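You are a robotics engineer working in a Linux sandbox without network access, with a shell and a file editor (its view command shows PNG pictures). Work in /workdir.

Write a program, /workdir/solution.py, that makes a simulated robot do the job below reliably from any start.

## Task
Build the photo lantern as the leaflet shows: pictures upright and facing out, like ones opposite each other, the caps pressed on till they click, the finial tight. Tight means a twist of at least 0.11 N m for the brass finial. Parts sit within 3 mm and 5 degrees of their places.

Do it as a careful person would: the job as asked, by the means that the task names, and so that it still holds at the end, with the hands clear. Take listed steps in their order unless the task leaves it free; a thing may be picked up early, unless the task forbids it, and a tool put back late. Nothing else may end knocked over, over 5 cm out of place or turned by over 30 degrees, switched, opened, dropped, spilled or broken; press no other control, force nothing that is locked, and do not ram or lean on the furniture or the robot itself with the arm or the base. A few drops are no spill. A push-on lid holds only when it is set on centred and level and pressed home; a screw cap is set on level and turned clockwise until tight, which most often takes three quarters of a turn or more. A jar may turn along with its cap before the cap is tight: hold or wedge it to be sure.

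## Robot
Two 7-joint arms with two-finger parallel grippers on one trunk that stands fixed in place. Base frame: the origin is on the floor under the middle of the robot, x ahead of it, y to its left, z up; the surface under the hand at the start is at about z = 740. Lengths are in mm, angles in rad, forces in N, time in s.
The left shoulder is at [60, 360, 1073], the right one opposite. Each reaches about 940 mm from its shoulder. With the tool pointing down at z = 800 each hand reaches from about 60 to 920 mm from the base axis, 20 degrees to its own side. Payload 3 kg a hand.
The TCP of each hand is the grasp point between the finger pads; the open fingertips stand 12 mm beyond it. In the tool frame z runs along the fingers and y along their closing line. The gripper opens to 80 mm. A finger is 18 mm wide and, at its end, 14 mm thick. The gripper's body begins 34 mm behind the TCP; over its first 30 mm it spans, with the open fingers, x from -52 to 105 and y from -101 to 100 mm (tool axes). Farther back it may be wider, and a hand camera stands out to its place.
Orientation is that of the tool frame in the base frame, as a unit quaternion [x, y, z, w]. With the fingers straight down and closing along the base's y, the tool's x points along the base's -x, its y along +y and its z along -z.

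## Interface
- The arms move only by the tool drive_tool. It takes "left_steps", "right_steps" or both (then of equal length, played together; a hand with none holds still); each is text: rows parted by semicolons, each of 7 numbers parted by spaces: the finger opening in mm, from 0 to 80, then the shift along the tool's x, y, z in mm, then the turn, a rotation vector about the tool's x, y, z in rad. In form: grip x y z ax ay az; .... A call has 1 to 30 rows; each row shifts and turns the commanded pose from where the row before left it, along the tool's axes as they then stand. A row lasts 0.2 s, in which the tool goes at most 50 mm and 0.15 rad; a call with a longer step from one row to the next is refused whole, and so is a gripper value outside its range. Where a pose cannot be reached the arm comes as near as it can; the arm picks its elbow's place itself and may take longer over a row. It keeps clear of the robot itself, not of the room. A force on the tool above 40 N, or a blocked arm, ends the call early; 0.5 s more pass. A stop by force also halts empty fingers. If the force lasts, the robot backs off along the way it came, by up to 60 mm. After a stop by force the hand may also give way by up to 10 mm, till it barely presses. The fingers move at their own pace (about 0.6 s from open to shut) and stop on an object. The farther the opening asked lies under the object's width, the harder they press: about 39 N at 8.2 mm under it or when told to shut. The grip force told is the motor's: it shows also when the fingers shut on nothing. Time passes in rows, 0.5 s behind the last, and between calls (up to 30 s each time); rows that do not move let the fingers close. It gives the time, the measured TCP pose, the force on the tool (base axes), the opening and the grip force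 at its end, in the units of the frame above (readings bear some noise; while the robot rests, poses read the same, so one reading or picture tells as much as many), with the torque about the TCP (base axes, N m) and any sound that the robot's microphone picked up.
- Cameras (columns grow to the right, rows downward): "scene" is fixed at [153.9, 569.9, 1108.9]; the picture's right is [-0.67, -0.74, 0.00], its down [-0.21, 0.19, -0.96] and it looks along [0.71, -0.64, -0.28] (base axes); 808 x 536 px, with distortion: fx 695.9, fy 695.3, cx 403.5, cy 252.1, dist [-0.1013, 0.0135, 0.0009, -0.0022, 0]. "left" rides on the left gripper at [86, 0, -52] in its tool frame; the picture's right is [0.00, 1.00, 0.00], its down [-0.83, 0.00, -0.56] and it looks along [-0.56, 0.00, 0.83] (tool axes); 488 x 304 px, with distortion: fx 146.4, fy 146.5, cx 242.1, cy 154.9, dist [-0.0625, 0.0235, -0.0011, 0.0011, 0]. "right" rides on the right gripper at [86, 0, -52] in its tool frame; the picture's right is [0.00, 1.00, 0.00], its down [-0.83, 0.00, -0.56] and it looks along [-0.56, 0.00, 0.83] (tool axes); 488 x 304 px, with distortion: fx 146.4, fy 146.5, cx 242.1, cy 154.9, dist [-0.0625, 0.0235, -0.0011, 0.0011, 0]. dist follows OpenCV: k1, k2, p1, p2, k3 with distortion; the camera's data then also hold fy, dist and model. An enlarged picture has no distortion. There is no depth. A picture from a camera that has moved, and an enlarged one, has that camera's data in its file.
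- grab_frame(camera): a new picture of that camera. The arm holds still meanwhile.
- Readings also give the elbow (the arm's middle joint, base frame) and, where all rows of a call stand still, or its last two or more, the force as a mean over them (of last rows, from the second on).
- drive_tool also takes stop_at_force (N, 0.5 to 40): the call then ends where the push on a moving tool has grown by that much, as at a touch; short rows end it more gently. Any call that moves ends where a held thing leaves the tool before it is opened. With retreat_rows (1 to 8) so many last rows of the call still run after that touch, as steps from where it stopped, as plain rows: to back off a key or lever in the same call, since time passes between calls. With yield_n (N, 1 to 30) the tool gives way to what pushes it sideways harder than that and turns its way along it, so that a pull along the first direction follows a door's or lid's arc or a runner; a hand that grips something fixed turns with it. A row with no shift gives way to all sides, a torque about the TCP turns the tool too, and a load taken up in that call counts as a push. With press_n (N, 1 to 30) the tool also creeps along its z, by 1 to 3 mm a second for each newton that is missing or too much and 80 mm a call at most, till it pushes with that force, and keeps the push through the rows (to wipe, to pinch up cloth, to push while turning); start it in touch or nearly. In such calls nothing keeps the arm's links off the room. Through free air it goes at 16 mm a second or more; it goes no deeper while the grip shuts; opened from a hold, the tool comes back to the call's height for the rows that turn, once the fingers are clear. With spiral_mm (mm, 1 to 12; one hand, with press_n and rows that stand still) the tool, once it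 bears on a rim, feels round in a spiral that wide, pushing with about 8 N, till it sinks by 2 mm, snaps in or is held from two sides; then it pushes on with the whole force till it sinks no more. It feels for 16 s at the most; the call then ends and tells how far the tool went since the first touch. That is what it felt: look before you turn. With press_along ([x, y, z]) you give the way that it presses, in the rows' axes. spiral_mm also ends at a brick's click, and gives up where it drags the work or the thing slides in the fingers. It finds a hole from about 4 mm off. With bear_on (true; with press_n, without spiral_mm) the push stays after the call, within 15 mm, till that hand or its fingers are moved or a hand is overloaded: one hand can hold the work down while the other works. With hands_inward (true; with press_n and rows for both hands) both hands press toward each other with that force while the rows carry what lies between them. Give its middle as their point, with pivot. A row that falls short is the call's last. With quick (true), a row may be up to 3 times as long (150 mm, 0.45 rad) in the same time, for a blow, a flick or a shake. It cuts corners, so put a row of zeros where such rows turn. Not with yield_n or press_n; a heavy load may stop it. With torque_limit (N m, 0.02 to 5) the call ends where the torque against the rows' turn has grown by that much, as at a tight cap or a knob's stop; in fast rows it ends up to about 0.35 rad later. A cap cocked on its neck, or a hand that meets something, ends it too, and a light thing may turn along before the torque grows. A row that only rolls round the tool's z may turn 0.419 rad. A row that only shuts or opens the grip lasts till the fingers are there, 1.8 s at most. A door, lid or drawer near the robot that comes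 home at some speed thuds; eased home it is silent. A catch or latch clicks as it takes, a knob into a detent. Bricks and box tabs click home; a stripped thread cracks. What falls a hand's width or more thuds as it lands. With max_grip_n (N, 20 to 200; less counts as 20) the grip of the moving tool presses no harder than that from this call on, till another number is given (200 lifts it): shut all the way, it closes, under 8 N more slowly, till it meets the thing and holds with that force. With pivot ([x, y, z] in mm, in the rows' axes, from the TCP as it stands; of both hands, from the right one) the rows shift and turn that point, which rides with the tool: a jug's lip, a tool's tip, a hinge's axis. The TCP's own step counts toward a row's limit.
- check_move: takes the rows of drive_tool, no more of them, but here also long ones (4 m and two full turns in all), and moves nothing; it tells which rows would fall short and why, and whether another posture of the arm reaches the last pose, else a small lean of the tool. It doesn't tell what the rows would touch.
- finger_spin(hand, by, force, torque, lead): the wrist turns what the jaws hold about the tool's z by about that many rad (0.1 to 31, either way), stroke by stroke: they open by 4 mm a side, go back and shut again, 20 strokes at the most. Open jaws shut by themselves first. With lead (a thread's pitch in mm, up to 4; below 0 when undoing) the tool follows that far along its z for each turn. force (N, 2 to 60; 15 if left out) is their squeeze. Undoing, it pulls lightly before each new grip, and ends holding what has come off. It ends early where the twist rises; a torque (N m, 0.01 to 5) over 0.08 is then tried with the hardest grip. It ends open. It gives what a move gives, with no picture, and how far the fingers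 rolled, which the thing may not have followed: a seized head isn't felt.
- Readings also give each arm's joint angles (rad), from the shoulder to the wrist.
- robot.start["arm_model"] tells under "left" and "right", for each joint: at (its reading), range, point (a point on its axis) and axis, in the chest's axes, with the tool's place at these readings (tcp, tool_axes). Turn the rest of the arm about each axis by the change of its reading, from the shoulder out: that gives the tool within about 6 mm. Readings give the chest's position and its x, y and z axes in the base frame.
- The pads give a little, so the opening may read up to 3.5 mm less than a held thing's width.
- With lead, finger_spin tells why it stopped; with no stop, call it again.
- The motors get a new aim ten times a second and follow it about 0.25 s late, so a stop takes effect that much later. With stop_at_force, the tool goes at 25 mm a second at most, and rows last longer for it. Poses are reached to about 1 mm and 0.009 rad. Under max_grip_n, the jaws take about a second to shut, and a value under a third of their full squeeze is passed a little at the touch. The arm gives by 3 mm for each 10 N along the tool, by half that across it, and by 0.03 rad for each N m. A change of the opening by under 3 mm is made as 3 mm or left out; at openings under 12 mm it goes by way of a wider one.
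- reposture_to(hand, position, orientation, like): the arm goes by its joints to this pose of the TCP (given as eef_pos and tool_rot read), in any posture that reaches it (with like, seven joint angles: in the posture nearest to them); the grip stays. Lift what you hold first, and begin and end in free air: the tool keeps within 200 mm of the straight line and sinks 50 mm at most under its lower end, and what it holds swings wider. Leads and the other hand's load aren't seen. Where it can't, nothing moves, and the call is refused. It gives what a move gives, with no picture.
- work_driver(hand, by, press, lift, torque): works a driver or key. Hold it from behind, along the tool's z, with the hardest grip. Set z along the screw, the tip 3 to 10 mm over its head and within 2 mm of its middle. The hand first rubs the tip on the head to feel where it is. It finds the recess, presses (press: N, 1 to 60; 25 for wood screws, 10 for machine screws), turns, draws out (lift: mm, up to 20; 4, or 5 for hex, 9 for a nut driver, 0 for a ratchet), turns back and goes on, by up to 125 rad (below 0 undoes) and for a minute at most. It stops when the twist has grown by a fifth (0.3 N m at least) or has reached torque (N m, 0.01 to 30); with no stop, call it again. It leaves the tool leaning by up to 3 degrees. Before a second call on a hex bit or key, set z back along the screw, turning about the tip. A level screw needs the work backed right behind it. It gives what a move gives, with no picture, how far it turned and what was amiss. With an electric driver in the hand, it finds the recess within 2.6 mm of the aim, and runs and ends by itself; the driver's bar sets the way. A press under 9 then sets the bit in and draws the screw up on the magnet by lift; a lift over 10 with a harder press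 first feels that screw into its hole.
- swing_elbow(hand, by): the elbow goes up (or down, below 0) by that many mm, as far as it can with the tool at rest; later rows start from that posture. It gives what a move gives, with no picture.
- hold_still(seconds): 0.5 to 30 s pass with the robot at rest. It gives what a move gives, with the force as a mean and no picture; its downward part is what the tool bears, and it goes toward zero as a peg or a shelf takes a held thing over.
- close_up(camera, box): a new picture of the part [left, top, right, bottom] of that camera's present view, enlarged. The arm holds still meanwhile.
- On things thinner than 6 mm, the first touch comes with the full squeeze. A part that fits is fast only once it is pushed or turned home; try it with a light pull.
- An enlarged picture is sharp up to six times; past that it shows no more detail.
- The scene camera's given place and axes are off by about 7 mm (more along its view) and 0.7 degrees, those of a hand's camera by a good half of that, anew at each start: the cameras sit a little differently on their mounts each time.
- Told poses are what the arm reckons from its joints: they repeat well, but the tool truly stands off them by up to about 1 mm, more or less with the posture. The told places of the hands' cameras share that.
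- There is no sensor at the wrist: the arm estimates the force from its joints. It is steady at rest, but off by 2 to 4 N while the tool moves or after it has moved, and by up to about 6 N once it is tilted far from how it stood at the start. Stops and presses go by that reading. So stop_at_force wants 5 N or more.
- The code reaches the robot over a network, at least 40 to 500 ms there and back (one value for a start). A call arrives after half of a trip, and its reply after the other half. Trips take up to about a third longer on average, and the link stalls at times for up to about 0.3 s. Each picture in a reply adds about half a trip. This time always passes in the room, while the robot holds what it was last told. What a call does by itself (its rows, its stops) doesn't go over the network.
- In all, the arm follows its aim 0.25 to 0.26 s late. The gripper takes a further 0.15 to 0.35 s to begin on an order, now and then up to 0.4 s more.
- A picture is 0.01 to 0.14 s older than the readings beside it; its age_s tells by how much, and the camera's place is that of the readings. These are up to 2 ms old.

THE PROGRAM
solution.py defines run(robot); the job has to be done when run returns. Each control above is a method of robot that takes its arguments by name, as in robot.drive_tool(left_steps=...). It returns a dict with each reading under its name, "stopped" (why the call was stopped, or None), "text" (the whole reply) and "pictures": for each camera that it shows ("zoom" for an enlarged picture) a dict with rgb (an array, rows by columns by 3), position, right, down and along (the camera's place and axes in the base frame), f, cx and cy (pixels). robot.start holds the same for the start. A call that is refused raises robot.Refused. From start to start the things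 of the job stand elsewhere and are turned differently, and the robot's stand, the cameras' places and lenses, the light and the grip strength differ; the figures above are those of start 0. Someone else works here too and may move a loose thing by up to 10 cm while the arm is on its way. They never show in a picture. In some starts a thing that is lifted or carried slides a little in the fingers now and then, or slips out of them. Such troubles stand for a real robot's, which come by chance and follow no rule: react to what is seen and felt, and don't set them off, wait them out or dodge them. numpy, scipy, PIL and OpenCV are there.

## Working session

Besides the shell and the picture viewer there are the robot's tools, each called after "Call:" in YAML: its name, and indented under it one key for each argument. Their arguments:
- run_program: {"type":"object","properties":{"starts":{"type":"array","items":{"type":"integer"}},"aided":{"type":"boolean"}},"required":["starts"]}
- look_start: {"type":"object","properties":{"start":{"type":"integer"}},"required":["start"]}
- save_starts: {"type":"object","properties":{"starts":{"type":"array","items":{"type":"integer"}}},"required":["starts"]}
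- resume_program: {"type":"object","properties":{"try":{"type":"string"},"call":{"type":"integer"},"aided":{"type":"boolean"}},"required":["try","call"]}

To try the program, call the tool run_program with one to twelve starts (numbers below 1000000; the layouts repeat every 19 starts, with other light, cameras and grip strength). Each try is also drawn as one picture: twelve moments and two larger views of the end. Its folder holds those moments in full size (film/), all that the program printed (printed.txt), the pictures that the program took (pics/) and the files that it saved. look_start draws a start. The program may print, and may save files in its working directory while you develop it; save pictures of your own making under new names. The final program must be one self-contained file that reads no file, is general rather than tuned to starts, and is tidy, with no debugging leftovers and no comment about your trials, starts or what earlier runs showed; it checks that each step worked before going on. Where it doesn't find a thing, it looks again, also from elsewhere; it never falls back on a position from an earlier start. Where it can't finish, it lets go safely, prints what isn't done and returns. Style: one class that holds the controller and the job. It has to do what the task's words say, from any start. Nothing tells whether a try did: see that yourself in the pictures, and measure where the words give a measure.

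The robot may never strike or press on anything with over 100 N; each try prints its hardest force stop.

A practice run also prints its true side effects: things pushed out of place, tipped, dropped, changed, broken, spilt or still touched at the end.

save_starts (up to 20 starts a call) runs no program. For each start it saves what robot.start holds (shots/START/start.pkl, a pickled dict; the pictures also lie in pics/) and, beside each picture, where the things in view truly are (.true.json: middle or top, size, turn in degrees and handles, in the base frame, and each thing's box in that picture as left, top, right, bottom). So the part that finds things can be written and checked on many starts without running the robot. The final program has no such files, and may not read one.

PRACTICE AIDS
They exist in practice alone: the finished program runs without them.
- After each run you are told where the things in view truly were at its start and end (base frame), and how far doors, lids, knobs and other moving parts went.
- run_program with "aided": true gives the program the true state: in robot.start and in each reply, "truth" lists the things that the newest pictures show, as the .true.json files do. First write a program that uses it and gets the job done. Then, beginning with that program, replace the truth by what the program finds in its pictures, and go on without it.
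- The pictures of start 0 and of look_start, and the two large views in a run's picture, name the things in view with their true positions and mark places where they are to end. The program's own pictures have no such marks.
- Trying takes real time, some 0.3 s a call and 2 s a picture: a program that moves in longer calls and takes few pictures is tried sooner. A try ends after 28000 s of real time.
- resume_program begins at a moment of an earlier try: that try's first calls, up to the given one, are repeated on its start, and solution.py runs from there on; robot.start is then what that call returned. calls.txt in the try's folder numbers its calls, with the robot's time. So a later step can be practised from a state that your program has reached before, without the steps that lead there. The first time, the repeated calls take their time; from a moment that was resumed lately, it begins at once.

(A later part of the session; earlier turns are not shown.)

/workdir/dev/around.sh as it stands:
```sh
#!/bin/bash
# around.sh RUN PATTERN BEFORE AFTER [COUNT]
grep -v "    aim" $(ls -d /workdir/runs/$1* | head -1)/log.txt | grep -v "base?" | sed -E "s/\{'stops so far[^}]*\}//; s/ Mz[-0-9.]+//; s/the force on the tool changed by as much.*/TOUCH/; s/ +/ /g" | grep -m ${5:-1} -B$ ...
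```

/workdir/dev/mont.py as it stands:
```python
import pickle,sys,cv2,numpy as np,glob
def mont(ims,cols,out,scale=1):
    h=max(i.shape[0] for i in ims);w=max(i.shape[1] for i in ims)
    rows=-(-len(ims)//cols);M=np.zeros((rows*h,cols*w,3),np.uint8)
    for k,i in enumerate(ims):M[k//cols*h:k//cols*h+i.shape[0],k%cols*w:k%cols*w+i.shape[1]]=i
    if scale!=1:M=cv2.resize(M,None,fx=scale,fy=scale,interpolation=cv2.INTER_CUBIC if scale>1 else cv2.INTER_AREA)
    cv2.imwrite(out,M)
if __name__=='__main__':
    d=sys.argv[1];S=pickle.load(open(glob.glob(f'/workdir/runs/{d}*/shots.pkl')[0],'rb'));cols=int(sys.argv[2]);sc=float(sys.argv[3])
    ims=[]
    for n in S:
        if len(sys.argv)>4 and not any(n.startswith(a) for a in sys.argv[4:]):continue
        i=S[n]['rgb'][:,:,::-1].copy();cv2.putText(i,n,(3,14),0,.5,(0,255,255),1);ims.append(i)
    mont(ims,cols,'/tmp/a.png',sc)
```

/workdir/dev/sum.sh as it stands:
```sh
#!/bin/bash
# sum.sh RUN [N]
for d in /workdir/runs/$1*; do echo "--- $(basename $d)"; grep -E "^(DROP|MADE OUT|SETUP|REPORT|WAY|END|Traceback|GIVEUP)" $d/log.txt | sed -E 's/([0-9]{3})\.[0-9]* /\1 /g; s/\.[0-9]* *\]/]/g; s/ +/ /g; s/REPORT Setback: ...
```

```bash
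cd /workdir/dev; ./sum.sh 049_start159 75 | grep -v "^SETUP none"; ./sum.sh 049_start157 75 | grep -v "^SETUP none"; ls /tmp/*.drops; 
```

```text
--- 049_start159
DROP tube 10 of 13
the tube has slipped out. #144
the tube is not in the lantern. #171
SAW tube at [758 31.79 798] #200 None
SAW tube at [758 74. 768] #229 None
SAW tube at [722 76. 768] #259 tube [726 81.04 799] lean 0 head -21 sup 0.82 fit46
DROP post 7 of 15
the post has slipped out. #415
SAW post at [ 812 -116 786] #464 post [ 806 -112 786] lean 0 head 147 sup 0.74 fit73
WAY post [-34.64 20. 0]
DROP dog 11 of 12
the dog has slipped out. #670
DROP hills 8 of 17
the hills has slipped out. #763
SAW hills at [718 218 741] #814 hills [709 215 753] lean 100 head 157 sup 0.83 fit118
SETUP hills left cost 37.2 yaw -22 tilt 15 at [707 214 766] > yaw 60 tilt 5 at [640 320 754] lean 90 None
SAW hills at [640 319 745] #844 hills [640 319 741] lean 90 head -120 sup 0.78 fit120
SETUP hills left cost 6.3 yaw -120 tilt -50 at [631 305 756] > yaw 12 tilt 40 at [824 341 808] lean 90 rack
SAW hills at [840 343 791] #907 hills [839 344 791] lean 0 head 0 sup 0.85 fit125
REPORT The lantern is built. #973
END real 1877 cpu 230
--- 049_start157
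the base is not to be seen. #72
DROP dog 7 of 13
the dog has slipped out. #442
SAW dog at [841 201 790] #476 dog [840 202 791 ] lean 3 head -6 sup 0.77 fit98
SAW dog at [796 216 771] #508 dog [802 239 767] lean 65 head -7 sup 0.78 fit98
SETUP dog left cost 37.3 yaw -7 tilt 5 at [796 240 780] > yaw -120 tilt -20 at [620 280 756] lean 90 None
the dog is not where it was. #563
SAW dog at [804 235 767] #596 dog [816 237 758 ] lean 77 head -5 sup 0.77 fit111
SETUP dog left cost 37.2 yaw -5 tilt 13 at [813 237 770] > yaw -135 tilt 0 at [620 160 753] lean 90 None
SAW dog at [619 160 746] #629 dog [619 159 741 ] lean 90 head -135 sup 0.73 fit113
SETUP dog left cost 6.4 yaw -135 tilt -45 at [596 136 756 ] > yaw -5 tilt 45 at [833 202 823] lean 90 rack
SAW dog at [849 200 791 ] #700 dog [848 199 791] lean 0 head 130 sup 0.76 fit121
DROP dog 8 of 11
the dog has slipped out. #716
the dog is not in the lantern. #745
SAW dog at [770 31.83 806] #777 None
SAW dog at [778 132 771] #810 dog [788 131 754] lean 108 head -47 sup 0.83 fit128
SETUP options relocate:1 48 shift_lantern:19 53/59/61
SETUP clear hills left [764 210 790] > [777 321 832 ]
SAW hills at [868 313 790] #874 hills [864 312 791] lean 0 head 43 sup 0.83 fit135
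SAW hills at [775 321 791] #888 hills [775 321 791] lean 1 head 180 sup 0.82 fit135
SETUP dog left cost 38.4 yaw -47 tilt 7 at [770 150 778] > yaw -105 tilt 25 at [648 311 756] lean 90 None
SAW dog at [640 279 746] #921 dog [639 276 741 ] lean 90 head -105 sup 0.81 fit137
SETUP dog left cost 6.5 yaw -105 tilt -45 at [631 244 756 ] > yaw -6 tilt 45 at [836 202 824 ] lean 90 rack
SAW dog at [852 200 791] #983 dog [853 200 791] lean 2 head -4 sup 0.81 fit143
the hills is not where it was. #1045
SAW hills at [876 312 790 ] #1077 hills [875 311 790] lean 0 head 77 sup 0.84 fit155
SAW hills at [789 317 790] #1091 hills [787 317 791] lean 3 head -2 sup 0.81 fit155
DROP hills 9 of 17
the hills has slipped out. #1104
SAW hills at [882 312 790 ] #1137 hills [880 311 791] lean 3 head -0 sup 0.83 fit159
SAW hills at [674 142 741] #1169 hills [675 141 741 ] lean 90 head -167 sup 0.87 fit159
SETUP hills right cost 46.8 yaw 193 tilt -45 at [643 134 756 ] > yaw 240 tilt -45 at [643 191 756 ] lean 90 None
SAW hills at [660 220 741] #1278 hills [661 219 741 ] lean 90 head -121 sup 0.84 fit170
SETUP hills left cost 6.1 yaw -121 tilt -45 at [652 205 756 ] > yaw -4 tilt 45 at [863 312 808] lean 90 rack
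the rack is not where it was. #1333
the hills had to be set down. #1366
SAW hills at [661 219 740] #1403 hills [661 219 741 ] lean 90 head -121 sup 0.87 fit181
SETUP hills left cost 6.2 yaw -121 tilt -45 at [652 205 756 ] > yaw -7 tilt 45 at [887 310 807] lean 90 rack
SAW hills at [903 308 791] #1466 hills [903 308 791] lean 0 head 155 sup 0.78 fit187
DROP hills 11 of 17
the hills has slipped out. #1479
SAW hills at [803 68.72 929] #1514 None
SAW hills at [736 188 741] #1547 hills [740 184 741 ] lean 90 head 171 sup 0.81 fit193
SETUP hills left cost 14.0 yaw -189 tilt -40 at [724 186 756 ] > yaw -10 tilt 50 at [911 307 807] lean 90 rack
the hand does not get down to the hills. #1555
GIVEUP hills
REPORT The lantern is built. #1564
END real 2353 cpu 299
/tmp/x.drops
```

```bash
cd /workdir/dev; W=260 ./around.sh 049_start159 "the dog has slipped" 3 45 | grep -vE "swing_to"; cat /tmp/x.drops
```

```text
#669 t953.0 l travel<line_up<insert n14 p[694.1,85.5,972.8] F[-0.5,0.9,0.7] w14.2/0.0 q1.56,-1.74 {'heard': 'thud'}
#670 t954.1 l travel<line_up<insert n1 p[694.2,85.6,972.8] F[-0.6,0.9,0.6] w14.2/0.1 q1.56,-1.74 
 off<move 0.72 122.24 2.3
REPORT Setback: the dog has slipped out. | call 670
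#671 t956.2 l set_grip<travel<travel<survey<find_base n2 {'max_grip_n': 200} p[694.2,85.6,972.8] F[-0.5,0.8,0.6] w80.0/0.0 q1.56,-1.74 
 fit106 locate<trace 0.75 l0.00/0 l0.81/37 l0.89/27 l0.00/0 l0.84/31 l1.00/28 r0.00/0 r0.00/0 r0.29/17 r0.00/0 r0.00/0 r0.62/68 thing=[-2.15 -0.05 0.03 -0. -0. 6.77]
STOCK base(728,51,740,-24|0.00) leaflet(946,88,740,4|0.00) light(728,51,764,-24|1.89) post(751,-8,759,66|2.21) post(788,73,759,156|2.20) tube(728,51,764,66|0.00) post(706,110,760,66|2.16) post(669,28,760,66|0.00) dog(769,32,764,156|1.80) dog(687,69,764,-24|1.5
==== dog call 688 real 1385 cpu 199
#690 t984.0 l set_grip<travel<travel<revisit n2 {'max_grip_n': 200} p[469.8,330.4,1239.7] F[-0.3,1.3,-0.2] w60.0/0.0 q2.10,0.07 
 fit107 measure<confirm 0.75 l0.85/33 l0.79/24 s0.43/94 s0.46/57 r0.75/16 r0.75/12 l1.00/20 l1.00/24 s1.00/28 s1.00/32 r1.00/31 r0.97/33 base=[-0.17 -0.26 -0.07 0.13 0.12 -0.58] part=[ 0.3 0.01 -0.02 1.64 0.77 -3.37] scene=[-0.01 0.46 0.27 0.07 -0.48 -0.19] ri
 off<confirm 0.53 0.05 3.2
==== hills call 699 real 1401 cpu 201
PLAN hills left cost 6.9 from [772.69 217.61 748.12] seat [ 0. 45. 24.] tilt -10 spot [ 0. -18. 85.89] yaw -79>-204 stretch 665 597 lean -1 (3.1s)
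#700 t997.0 l set_grip<travel<travel<reach_for<grasp n2 {'max_grip_n': 200} p[694.3,85.5,899.9] F[-0.4,0.9,-0.1] w12.2/0.1 q1.59,-1.84 
 fit108 locate<follow 0.95 l0.95/76 thing=[-2.01 0.15 0.02 0. 25.7 -4.63]
 fit109 locate<follow 0.95 l0.91/75 l1.00/69 thing=[-0.61 -0.27 0.13 -0. 4.46 -0.4 ]
#706 t1005.9 l reach_for<grasp<take n2 {'stop_at_force': 15} p[777.2,200.3,855.8] F[-0.9,-0.4,0.1] w12.2/0.0 q1.27,-1.03 
 fit110 locate<follow 0.96 l0.91/75 l1.00/61 l0.98/49 thing=[-0.68 0.08 0.03 -0. 8.74 1.57]
#708 t1008.3 l reach_for<grasp<take n2 {'stop_at_force': 9} p[777.0,199.9,834.3] F[0.2,-0.2,1.0] w12.2/0.0 q1.27,-1.03 
#709 t1009.9 l set_grip<grasp<take n2 {'max_grip_n': 200} p[776.7,199.9,834.6] F[-0.7,-0.6,1.4] w1.1/37.3 q1.27,-1.03 
#710 t1012.0 l take n6 p[777.2,199.9,854.4] F[-0.2,0.0,-0.5] w1.1/37.3 q1.27,-1.03 
#711 t1013.9 l travel<travel<line_up<insert n5 p[776.8,200.4,972.1] F[1.0,-0.2,-1.6] w1.1/36.6 q1.21,-1.06 
 fit111 measure<line_up 0.97 l0.97/34 l1.00/26 l0.97/34 s0.99/235 s0.98/46 r0.91/67 r0.95/19 l1.00/23 l1.00/71 l1.00/41 s0.79/34 s1.00/32 r0.75/12 r0.97/33 base=[-0.18 0.46 -0.28 0.37 0.17 1.44] part=[ 0.08 -0.09 -0.22 -1.03 3.2 6.71] scene=[ 1.52 -0.71 -0.05 
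 off<line_up 1.11 122.35 3.7
#722 t1026.7 l line_up<insert n2 {'stop_at_force': 9} p[730.2,99.3,943.4] F[1.3,1.2,0.1] w1.1/37.0 q1.64,-3.18 
#723 t1027.8 l line_up<insert n1 p[730.2,99.5,943.3] F[1.4,1.3,0.1] w1.1/36.8 q1.64,-3.18 
 fit112 measure<line_up 0.97 l0.94/34 l1.00/30 l1.00/34 s1.00/223 s0.95/78 r0.92/64 r1.00/31 l1.00/25 l1.00/68 l1.00/46 s0.98/62 s1.00/32 r0.76/33 r0.97/33 base=[ 0.05 0.13 -0. 0.35 0.14 -1.46] part=[-0.08 -0.09 0.16 1.2 -0.54 -3.48] scene=[ 1.21 -0.69 0.04 -0
 off<line_up 0.21 93.83 5.1
#731 t1033.5 l lower<insert n1 {'stop_at_force': 7} p[730.5,99.3,940.1] F[0.2,1.5,0.3] w1.1/37.5 q1.64,-3.18 
#732 t1035.6 l lower<insert n6 {'stop_at_force': 7} p[730.1,99.5,931.4] F[-1.5,0.7,0.6] w1.1/37.0 q1.65,-3.18 
#733 t1039.6 l lower<insert n16 {'stop_at_force': 7} p[730.4,99.1,856.8] F[-1.4,-0.2,-0.3] w1.1/37.2 q1.65,-3.18 
#734 t1041.8 l lower<insert n6 {'stop_at_force': 7} p[730.4,99.2,850.4] F[-1.1,1.3,4.0] w1.1/36.7 q1.65,-3.18 
 off<lower 0.22 0.95 4.6
#735 t1042.8 l lower<insert n1 p[730.4,99.2,850.4] F[-1.4,1.3,3.6] w1.1/37.6 q1.65,-3.18 
{152:([('post',0,140),('post',0,.7),('post',1,.95),('post',0,190)],'post'),
 153:([('post',1,160),('post',0,.8),('post',0,220),('post',1,125)],'post'),
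 154:([('post',0,.6),('post',1,150),('post',0,260),('post',0,.85)],'post'),
 155:([('post',2,135),('post',0,180),('post',0,.75),('dog',0,.85)],'dog'),
 156:([('post',3,170),('dog',0,.75),('dog',1,250),('hills',0,.9)],'hills'),
 157:([('dog',0,210),('dog',1,.8),('hills',0,280),('hills',1,.7)],'hills'),
 158:([('dog',0,.65),('dog',1,180),('hills',0,.8),('hills',1,230)],'hills'),
 159:([('tube',0,.85),('post',2,210),('dog',1,.95),('hills',1,260)],'hills'),
 160:([('light',0,.85),('post',0,.5),('dog',0,300),('hills',0,.6)],'hills'),
 161:([('frame',0,.9),('cap',0,180),('roof',0,.9)],'roof'),
 162:([('frame',0,.75),('cap',2,210),('roof',0,.8)],'roof'),
 163:([('post',1,240),('frame',0,.97),('roof',0,210)],'roof'),
 0:([],None)}
```

```bash
cd /workdir/dev; python3 fits.py 049_start159 107; cat fits.py; grep -n "^STOCK" ../runs/049_start159/log.txt | tail -4 | cut -c1-900
```

```text
import sys,glob,cv2,numpy as np
d=sorted(glob.glob(f'/workdir/runs/{sys.argv[1]}*'))[0];ims=[]
for a in sys.argv[2:]:
    n,_,sel=a.partition(':');im=cv2.imread(f'{d}/fits/{int(n):04d}.jpg');T=[im[:,i:i+488] for i in range(0,im.shape[1],488)]
    ims+=[T[int(c)] for c in sel] if sel else T
from mont import mont
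mont(ims,min(3,len(ims)),'/tmp/a.png',1)
526:STOCK base(757,31,740,-19|0.00) leaflet(946,88,740,4|0.00) light(757,31,764,-19|1.89) post(785,-26,759,71|2.21) post(814,59,759,161|2.20) tube(757,31,764,71|0.00) frame(676,-264,748,-2|1.71) roof(734,-139,740,31|1.72) dog(751,327,748,10|1.80) dog(859,233,748,10|1.58) hills(840,344,748,9|1.93) hills(770,216,748,11|1.84) post(835,-317,752,-4|2.16) finial(591,-149,740,0|0.95) cap(584,-3,740,0|0.97) cap(624,-15,740,0|0.97) cap(603,57,740,-0|0.96) cap(643,106,740,-0|0.96) rack(806,280,748,10|0.00)
701:STOCK base(728,50,740,-24|0.00) leaflet(946,88,740,4|0.00) light(728,50,764,-24|1.89) post(751,-9,759,66|2.21) post(788,73,759,156|2.20) tube(728,50,764,66|0.00) post(706,110,759,66|2.16) post(669,28,759,66|0.00) frame(676,-264,748,-2|1.75) roof(734,-139,740,31|1.86) dog(750,327,748,10|1.80) dog(858,233,748,10|1.56) hills(839,344,748,9|1.92) hills(771,217,748,10|1.81) finial(591,-150,740,-0|0.94) cap(624,-15,740,0|0.97) cap(584,-3,740,0|0.97) cap(602,57,740,0|0.97) cap(643,106,740,0|0.96) rack(805,280,748,10|0.00)
802:STOCK base(728,51,740,-24|0.00) leaflet(946,88,740,4|0.00) light(728,51,764,-24|1.89) post(751,-8,759,66|2.21) post(788,73,759,156|2.20) tube(728,51,764,66|0.00) post(706,110,760,66|2.16) post(669,28,760,66|0.00) dog(769,32,764,156|1.80) dog(687,69,764,-24|1.56) rack(803,280,748,11|0.00) frame(676,-264,748,-2|1.76) roof(734,-139,740,31|1.84) hills(838,344,748,10|1.92) hills(773,218,748,11|1.80) finial(591,-149,740,-0|0.95) cap(584,-2,740,-0|0.97) cap(624,-15,740,-0|0.97) cap(603,58,740,0|0.97) cap(643,106,740,0|0.96)
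908:STOCK base(728,51,740,-24|0.00) leaflet(946,88,740,4|0.00) light(728,51,764,-24|1.89) post(751,-8,759,66|2.21) post(788,73,759,156|2.20) tube(728,51,764,66|0.00) post(706,110,760,66|2.16) post(669,28,759,66|0.00) dog(769,32,764,156|1.80) dog(687,69,764,-24|1.56) rack(807,281,748,12|0.00) hills(747,92,764,-114|1.80) frame(676,-264,748,-2|1.76) roof(734,-139,740,31|1.87) finial(591,-149,740,-0|0.95) cap(624,-15,740,-0|0.97) cap(584,-3,740,0|0.97) cap(602,57,740,0|0.97) cap(643,106,740,0|0.96)
```

View /tmp/a.png

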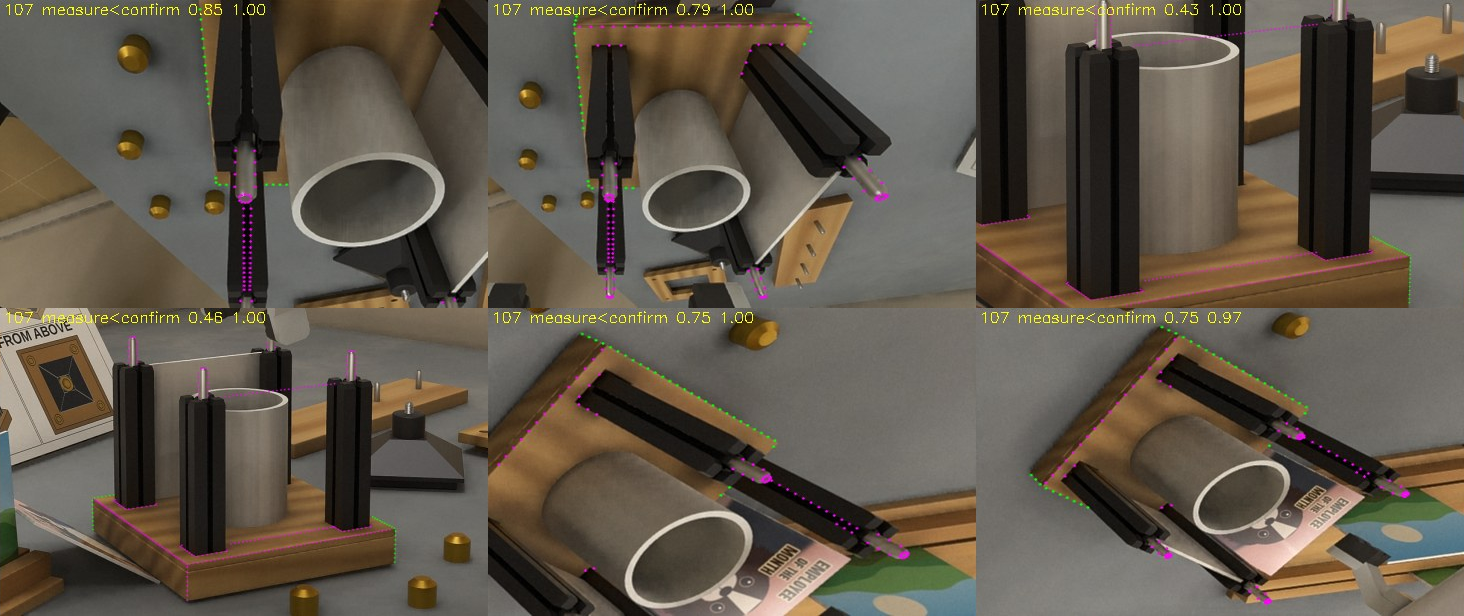

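```bash
cd /workdir/dev; W=330 ./around.sh 049_start157 "the rack is not where" 8 3 | grep -vE "swing_to"; W=330 ./around.sh 049_start155 "the rack is not where" 8 3 2| grep -vE "swing_to"; W=250 ./around.sh 049_start157 "the base is not to" 12 3 | grep -vE "swing_to"
```

```text
#1317 t1410.2 l line_up<insert<relocate<relocate<set_up n1 p[865.1,313.7,827.1] F[-1.1,0.4,0.8] w78.1/17.4 q1.54,-0.15 
 fit176 measure<line_up 0.41 l0.93/122 l0.91/45 l0.89/100 s1.00/96 s1.00/68 r0.86/49 r0.62/21 l0.38/187 l0.06/18 l0.16/368 s0.15/255 s0.05/167 r0.24/119 r0.11/46 base=[ 0.1 0.09 -0.15 -0.18 -0.06 -0.09] part=[ 0.17 -0.01 0.09 -0.08 -0.29 -0.75] scene=[ 0.55 -0.02 0.23 0.16 0.22 -0.09] right=[ 0.47 -0.07 -0.03 -0.12 -0.19 0.12]
 off<line_up 0.13 18.96 0.9
#1325 t1412.5 l lower<insert<relocate<relocate n1 {'stop_at_force': 7} p[865.0,313.6,825.1] F[-1.0,1.1,-0.5] w78.1/16.9 q1.54,-0.15 
#1326 t1415.7 l lower<insert<relocate<relocate n13 {'stop_at_force': 7} p[865.1,313.5,808.7] F[-0.2,1.5,1.3] w78.1/16.9 q1.51,-0.15 
 off<lower 0.68 0.49 5.4
#1327 t1416.4 l lower<insert<relocate<relocate<set_up n1 p[865.2,313.5,808.6] F[-0.1,1.5,1.5] w78.1/17.5 q1.51,-0.15 
 fit177 measure<lower 0.32 l0.94/83 l0.80/15 s1.00/31 s0.95/22 r0.81/36 r0.33/9 l0.13/302 l0.06/17 s0.00/10 s0.01/167 r0.42/151 r0.11/38 base=[-0.4 -0.06 0.33 0.29 0.48 0.32] part=[ 0.24 0.01 -0.06 -0.04 2.44 -0.26] scene=[0.65 0.29 0.02 0.1 0.36 0.29] right=[ 0.78 -0.02 0.29 0.04 -0.04 -0.22]
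REPORT Setback: the rack is not where it was. | call 1333
#1334 t1419.5 l back_off<back_off n6 p[865.8,313.9,826.7] F[1.2,-0.4,0.1] w78.1/16.7 q1.54,-0.15 
#1335 t1421.7 l back_off<back_off n8 p[864.6,313.9,946.1] F[-0.6,-0.2,-1.2] w78.1/17.2 q1.65,-0.14 
#1068 t2013.7 l line_up<insert<relocate<relocate<set_up n1 p[863.2,143.0,862.6] F[0.1,1.6,0.5] w78.1/20.6 q1.26,1.54 
 fit151 measure<line_up 0.38 l0.73/106 l0.91/33 l1.00/72 s0.95/254 s0.97/88 r0.20/20 r0.12/16 l0.31/80 l0.00/17 l0.25/243 s0.00/77 s0.00/487 r0.00/19 r0.00/61 base=[ 0.04 0.27 -0.56 -0.07 -0.28 -7.92] part=[-0.3 -0.3 0.64 -0.17 -0.29 -1.55] scene=[ 0.91 -1.91 -1.02 0.07 -0.13 -0.74] right=[ 0.98 0.3 1.87 -0.19 -0.07 0.76]
 off<line_up 1.12 18.35 9.0
#1076 t2021.7 l lower<insert<relocate<relocate n1 {'stop_at_force': 7} p[862.1,142.9,861.0] F[0.3,1.6,0.8] w78.1/20.9 q1.27,1.54 
#1077 t2025.2 l lower<insert<relocate<relocate n13 {'stop_at_force': 7} p[862.2,142.5,842.4] F[0.0,0.8,0.0] w78.1/20.8 q1.25,1.57 
 off<lower 0.28 -1.52 2.8
#1078 t2026.5 l lower<insert<relocate<relocate<set_up n1 p[862.2,142.6,842.4] F[0.0,0.8,0.1] w78.1/21.2 q1.25,1.57 
 fit152 measure<lower 0.28 l0.95/62 l0.88/8 s0.92/184 s1.00/37 r0.00/0 r0.00/0 l0.09/158 l0.00/17 s0.00/105 s0.00/376 r0.00/22 r0.00/61 base=[-0.12 0.05 0.56 -0.12 0.07 -9.56] part=[-0.23 -0.14 0.52 0.8 4.44 -0.11] scene=[ 0.15 -0.41 -0.94 0.01 0.19 -0.59] right=[ 0.36 0.04 0.2 -0.03 -0.02 0.07]
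REPORT Setback: the rack is not where it was. | call 1084
#1085 t2034.5 l back_off<back_off n7 p[862.2,143.3,861.7] F[0.1,0.3,-0.7] w78.1/20.9 q1.27,1.54 
#1086 t2036.9 l back_off<back_off n7 p[861.8,142.3,947.4] F[1.3,0.9,0.2] w78.1/20.8 q1.33,1.41 
--
 fit201 measure<line_up 0.29 l0.93/107 l0.88/32 l0.97/70 s0.44/264 s0.26/88 r0.25/20 r0.18/17 l0.23/77 l0.00/18 l0.23/238 s0.00/81 s0.01/367 r0.00/19 r0.02/61 base=[-0.57 -1.01 -0.33 0.01 0.01 10.64] part=[-0.08 0.06 -0.11 1.21 3.24 1.19] scene=[ 1.85 0.34 -0.27 -0.06 0.12 0.42] right=[ 0.82 0.54 0.9 -0.05 0.02 0.07]
 fit202 measure<line_up 0.42 l0.93/107 l0.88/32 l0.97/70 s0.96/255 s0.97/89 r0.25/20 r0.24/17 l0.22/77 l0.00/18 l0.25/239 s0.00/82 s0.00/365 r0.00/19 r0.03/61 base=[ 1.39 -2.1 -1.06 0.14 0.12 10.72] part=[ 0.08 0.04 -0.14 0.66 -0.19 -0.3 ] scene=[ 0.01 -0.75 -0.24 -0.02 -0.07 0.46] right=[ 0.24 0.59 0.54 -0.06 -0.04 0.09]
 off<line_up 2.65 19.16 11.1
#1218 t2266.6 l lower<insert<relocate<relocate n1 {'stop_at_force': 7} p[866.5,144.2,859.9] F[-1.3,1.3,-0.1] w78.1/20.5 q1.24,1.54 
#1219 t2270.3 l lower<insert<relocate<relocate n13 {'stop_at_force': 7} p[866.6,143.7,841.2] F[-0.4,1.3,1.5] w78.1/20.4 q1.22,1.56 
 off<lower 0.20 -1.33 2.0
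#1220 t2271.5 l lower<insert<relocate<relocate<set_up n1 p[866.6,143.7,841.2] F[-0.4,1.2,1.5] w78.1/20.5 q1.22,1.56 
 fit203 measure<lower 0.29 l0.93/61 l1.00/8 s0.98/185 s1.00/40 r0.00/0 r0.00/0 l0.10/175 l0.00/17 s0.01/108 s0.01/370 r0.00/22 r0.02/61 base=[ -1.29 0.88 0.06 -0.04 0.15 -13.67] part=[-0.06 -0.01 -0.02 -0.25 5.29 -0.46] scene=[-0.02 -0.05 -0.42 0.12 0.19 -0.78] right=[ 0.55 0.31 0.12 -0.03 0.11 0.09]
REPORT Setback: the rack is not where it was. | call 1226
#1227 t2279.0 l back_off<back_off n6 p[866.7,143.5,861.4] F[0.2,0.6,-0.6] w78.1/20.7 q1.24,1.53 
#1228 t2281.4 l back_off<back_off n7 p[866.1,144.1,946.5] F[0.2,0.4,0.2] w78.1/20.2 q1.31,1.42 
REPORT Setback: the base is not to be seen. | call 72
```

```bash
cd /workdir/dev; python3 fits.py 049_start157 176:0124; cp /tmp/a.png /tmp/b.png;  python3 fits.py 049_start155 151:0134; grep -n "^STOCK" ../runs/049_start155/log.txt | grep -o "rack([^)]*)" | tr '\n' ' '; grep "trace" ../runs/049_start155/log.txt | cut -c1-60; echo;  grep -n "^STOCK" ../runs/049_start157/log.txt | grep -o "rack([^)]*)" | tr '\n' ' '; grep "trace" ../runs/049_start157/log.txt | cut -c1-40 | tr '\n' ' '; grep -n "rack" p2_shapes.py
```

```text
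rack(829,249,748,21|0.00) rack(829,248,748,21|0.00) rack(830,248,748,21|0.00) rack(829,248,748,21|0.00) rack(829,248,748,21|0.00) rack(813,188,783,23|0.00) rack(813,188,783,23|0.00) rack(812,184,783,21|0.00) rack(812,184,783,21|0.00) rack(817,183,781,23|0.00)   fit29 locate<trace 0.72 l0.85/20 l0.34/32 l0.50/22 l0.97/3
  fit49 locate<trace 0.81 l0.85/20 l0.47/32 l0.70/23 l0.97/3
  fit67 locate<trace 0.75 l0.84/19 l0.44/32 l0.50/22 l1.00/3
  fit70 locate<trace 0.77 l0.84/19 l0.50/32 l0.57/23 l1.00/3
  fit73 locate<trace 0.71 l0.85/20 l0.44/32 l0.41/22 l0.95/3
  fit93 locate<trace 0.04 l0.00/13 l0.00/37 l0.00/20 l0.00/2
  fit94 locate<trace 0.09 l0.15/39 l0.08/36 l0.14/22 l0.06/1
  fit95 locate<trace 0.17 l0.00/10 l0.14/36 l0.23/22 l0.00/2
  fit96 locate<trace 0.05 l0.00/14 l0.00/21 l0.00/0 l0.00/35
  fit97 locate<trace 0.04 l0.00/12 l0.00/20 l0.00/0 l0.00/33
  fit98 locate<trace 0.09 l0.21/43 l0.09/35 l0.14/22 l0.00/1
  fit99 locate<trace 0.17 l0.00/10 l0.14/36 l0.23/22 l0.00/2
  fit100 locate<trace 0.15 l0.00/12 l0.15/39 l0.27/22 l0.00/
  fit101 locate<trace 0.17 l0.00/10 l0.14/36 l0.23/22 l0.00/
  fit102 locate<trace 0.10 l0.00/15 l0.03/33 l0.00/10 l0.13/
  fit103 locate<trace 0.08 l0.00/18 l0.00/36 l0.07/28 l0.07/
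  fit104 locate<trace 0.08 l0.22/45 l0.00/36 l0.00/22 l0.00/
  fit105 locate<trace 0.17 l0.00/10 l0.14/36 l0.23/22 l0.00/
  fit106 locate<trace 0.00 l0.00/14 l0.00/28 l0.00/10 l0.00/
  fit107 locate<trace 0.06 l0.00/12 l0.00/26 l0.33/33 l0.00/
  fit108 locate<trace 0.06 l0.23/13 l0.08/26 l0.00/10 l0.00/
  fit109 locate<trace 0.01 l0.00/13 l0.00/21 l0.00/10 l0.00/
  fit110 locate<trace 0.09 l0.00/0 l0.13/15 l0.13/15 l0.00/9
  fit111 locate<trace 0.06 l0.00/0 l0.12/16 l0.12/16 l0.08/1
  fit120 locate<trace 0.02 l0.00/12 l0.00/47 l0.00/30 l0.00/
  fit121 locate<trace 0.14 l0.00/10 l0.17/36 l0.27/22 l0.00/
  fit122 locate<trace 0.19 l0.00/10 l0.14/36 l0.23/22 l0.00/
  fit123 locate<trace 0.07 l0.00/14 l0.00/21 l0.00/0 l0.00/3
  fit124 locate<trace 0.08 l0.00/16 l0.00/24 l0.00/0 l0.00/3
  fit125 locate<trace 0.18 l0.18/39 l0.20/35 l0.32/22 l0.00/
  fit126 locate<trace 0.19 l0.00/10 l0.14/36 l0.23/22 l0.00/
  fit127 locate<trace 0.12 l0.00/12 l0.13/38 l0.23/22 l0.00/
  fit128 locate<trace 0.19 l0.00/10 l0.14/36 l0.23/22 l0.00/
  fit129 locate<trace 0.08 l0.00/14 l0.03/32 l0.12/26 l0.08/
  fit130 locate<trace 0.11 l0.06/18 l0.03/34 l0.18/28 l0.06/
  fit131 locate<trace 0.16 l0.00/10 l0.11/36 l0.24/21 l0.00/
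  fit132 locate<trace 0.19 l0.00/10 l0.14/36 l0.23/22 l0.00/
  fit133 locate<trace 0.00 l0.00/14 l0.00/28 l0.00/10 l0.00/
  fit134 locate<trace 0.02 l0.00/13 l0.00/27 l0.00/10 l0.00/
  fit135 locate<trace 0.02 l0.00/13 l0.00/22 l0.08/13 l0.00/
  fit136 locate<trace 0.04 l0.00/12 l0.04/25 l0.12/24 l0.00/
  fit137 locate<trace 0.11 l0.00/0 l0.13/15 l0.13/15 l0.00/7
  fit138 locate<trace 0.12 l0.00/0 l0.13/15 l0.13/15 l0.00/1
  fit153 locate<trace 0.02 r0.00/0 r0.00/30 r0.00/30 r0.00/0
  fit154 locate<trace 0.08 r0.00/0 r0.00/25 r0.06/32 r0.00/0
  fit155 locate<trace 0.07 r0.00/0 r0.00/24 r0.15/34 r0.00/0
  fit156 locate<trace 0.05 r0.00/0 r0.00/28 r0.00/28 r0.00/0
  fit157 locate<trace 0.01 r0.00/0 r0.00/30 r0.00/27 r0.00/0
  fit158 locate<trace 0.14 r0.00/0 r0.00/21 r0.00/31 r0.00/0
  fit159 locate<trace 0.12 r0.00/0 r0.05/22 r0.03/33 r0.00/0
  fit160 locate<trace 0.11 r0.00/0 r0.05/22 r0.03/33 r0.00/0
  fit161 locate<trace 0.12 r0.00/0 r0.05/22 r0.03/33 r0.00/0
  fit162 locate<trace 0.25 r0.14/21 r0.04/25 r0.00/20 r0.00/
  fit163 locate<trace 0.25 r0.28/25 r0.04/28 r0.00/25 r0.10/
  fit164 locate<trace 0.11 r0.00/0 r0.05/22 r0.06/34 r0.00/0
  fit165 locate<trace 0.12 r0.00/0 r0.05/22 r0.03/33 r0.00/0
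  fit166 locate<trace 0.02 r0.00/0 r0.00/22 r0.00/20 r0.00/1
  fit167 locate<trace 0.08 r0.00/0 r0.00/38 r0.00/37 r0.00/1
  fit168 locate<trace 0.03 r0.00/0 r0.00/21 r0.00/16 r0.00/2
  fit169 locate<trace 0.04 r0.00/0 r0.00/21 r0.00/16 r0.00/2
  fit170 locate<trace 0.49 r0.00/0 r0.75/20 r0.57/30 r0.00/0
  fit171 locate<trace 0.13 r0.00/0 r0.10/20 r0.07/30 r0.00/0
  fit172 locate<trace 0.00 l0.00/12 l0.00/52 l0.00/37 l0.00/
  fit173 locate<trace 0.10 l0.13/31 l0.14/44 l0.13/30 l0.00/
  fit174 locate<trace 0.16 l0.19/47 l0.11/35 l0.19/21 l0.00/
  fit175 locate<trace 0.06 l0.00/13 l0.00/21 l0.00/0 l0.00/3
  fit176 locate<trace 0.07 l0.00/15 l0.00/21 l0.00/0 l0.00/3
  fit177 locate<trace 0.15 l0.09/46 l0.14/35 l0.19/21 l0.00/
  fit178 locate<trace 0.18 l0.22/46 l0.14/35 l0.23/22 l0.00/
  fit179 locate<trace 0.09 l0.00/12 l0.08/39 l0.14/22 l0.00/
  fit180 locate<trace 0.18 l0.26/47 l0.14/35 l0.23/22 l0.00/
  fit181 locate<trace 0.09 l0.07/14 l0.00/32 l0.19/27 l0.08/
  fit182 locate<trace 0.08 l0.08/13 l0.03/31 l0.10/21 l0.09/
  fit183 locate<trace 0.14 l0.00/10 l0.14/36 l0.23/22 l0.00/
  fit184 locate<trace 0.18 l0.21/47 l0.14/35 l0.23/22 l0.00/
  fit185 locate<trace 0.02 l0.00/13 l0.00/27 l0.14/28 l0.00/
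  fit186 locate<trace 0.02 l0.00/14 l0.00/27 l0.06/16 l0.00/
  fit187 locate<trace 0.03 l0.00/13 l0.00/23 l0.33/15 l0.00/
  fit188 locate<trace 0.01 l0.00/13 l0.00/21 l0.29/7 l0.00/3
  fit189 locate<trace 0.09 l0.00/0 l0.13/15 l0.13/15 l0.07/1
  fit190 locate<trace 0.06 l0.00/0 l0.13/15 l0.12/16 l0.18/1
  fit204 locate<trace 0.02 r0.00/0 r0.00/30 r0.00/30 r0.00/0
  fit205 locate<trace 0.12 r0.00/0 r0.08/24 r0.12/32 r0.00/0
  fit206 locate<trace 0.09 r0.00/0 r0.00/24 r0.15/34 r0.00/0
  fit207 locate<trace 0.02 r0.00/0 r0.00/20 r0.00/18 r0.00/1
  fit208 locate<trace 0.05 r0.00/3 r0.00/22 r0.00/15 r0.00/2
  fit209 locate<trace 0.21 r0.00/0 r0.05/20 r0.03/31 r0.00/0
  fit210 locate<trace 0.10 r0.00/0 r0.05/22 r0.03/33 r0.00/0
  fit211 locate<trace 0.07 r0.00/0 r0.00/22 r0.00/33 r0.00/0
  fit212 locate<trace 0.10 r0.00/0 r0.05/22 r0.03/33 r0.00/0
  fit213 locate<trace 0.27 r0.18/17 r0.04/27 r0.00/21 r0.10/
  fit214 locate<trace 0.23 r0.00/11 r0.00/31 r0.00/20 r0.00/
  fit215 locate<trace 0.05 r0.00/0 r0.05/21 r0.03/33 r0.00/0
  fit216 locate<trace 0.10 r0.00/0 r0.05/22 r0.03/33 r0.00/0
  fit217 locate<trace 0.06 r0.00/0 r0.07/27 r0.07/27 r0.00/0
  fit218 locate<trace 0.03 r0.00/0 r0.00/22 r0.00/21 r0.00/9
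  fit219 locate<trace 0.06 r0.00/0 r0.00/18 r0.00/13 r0.00/2
  fit220 locate<trace 0.04 r0.00/0 r0.00/11 r0.10/30 r0.00/2
  fit221 locate<trace 0.04 r0.00/0 r0.00/10 r0.00/15 r0.00/0
  fit222 locate<trace 0.18 r0.00/0 r0.22/32 r0.00/14 r0.00/0

rack(800,263,748,-7|0.00) rack(799,263,748,-7|0.00) rack(809,261,748,-5|0.00) rack(817,261,748,-6|0.00) rack(817,261,748,-6|0.00) rack(827,258,748,-4|0.00) rack(830,259,748,-4|0.00) rack(852,259,747,-7|0.00) rack(852,258,748,-7|0.00) rack(874,257,748,-10|0.00)   fit47 locate<trace 0.67 l1.00/8 l0.60/   fit98 locate<trace 0.67 l0.00/0 l0.59/   fit111 locate<trace 0.72 l1.00/4 l0.87   fit125 locate<trace 0.77 l0.00/0 l0.76   fit128 locate<trace 0.75 l0.00/0 l0.62   fit155 locate<trace 0.69 l1.00/8 l0.53   fit159 locate<trace 0.68 l1.00/3 l0.53   fit178 locate<trace 0.28 r0.00/0 r0.07   fit179 locate<trace 0.70 r0.00/0 r0.12   fit180 locate<trace 0.70 r0.00/0 r0.12   fit181 locate<trace 0.87 l0.00/0 l0.73   fit191 locate<trace 0.34 l0.00/0 l0.23   fit192 locate<trace 0.87 l0.00/0 l0.67   fit193 locate<trace 0.88 l0.00/0 l0.63 33:    "rack": [block((-64.5, 64.5), (-108, 108), (-8, 0), WARM, True),
```

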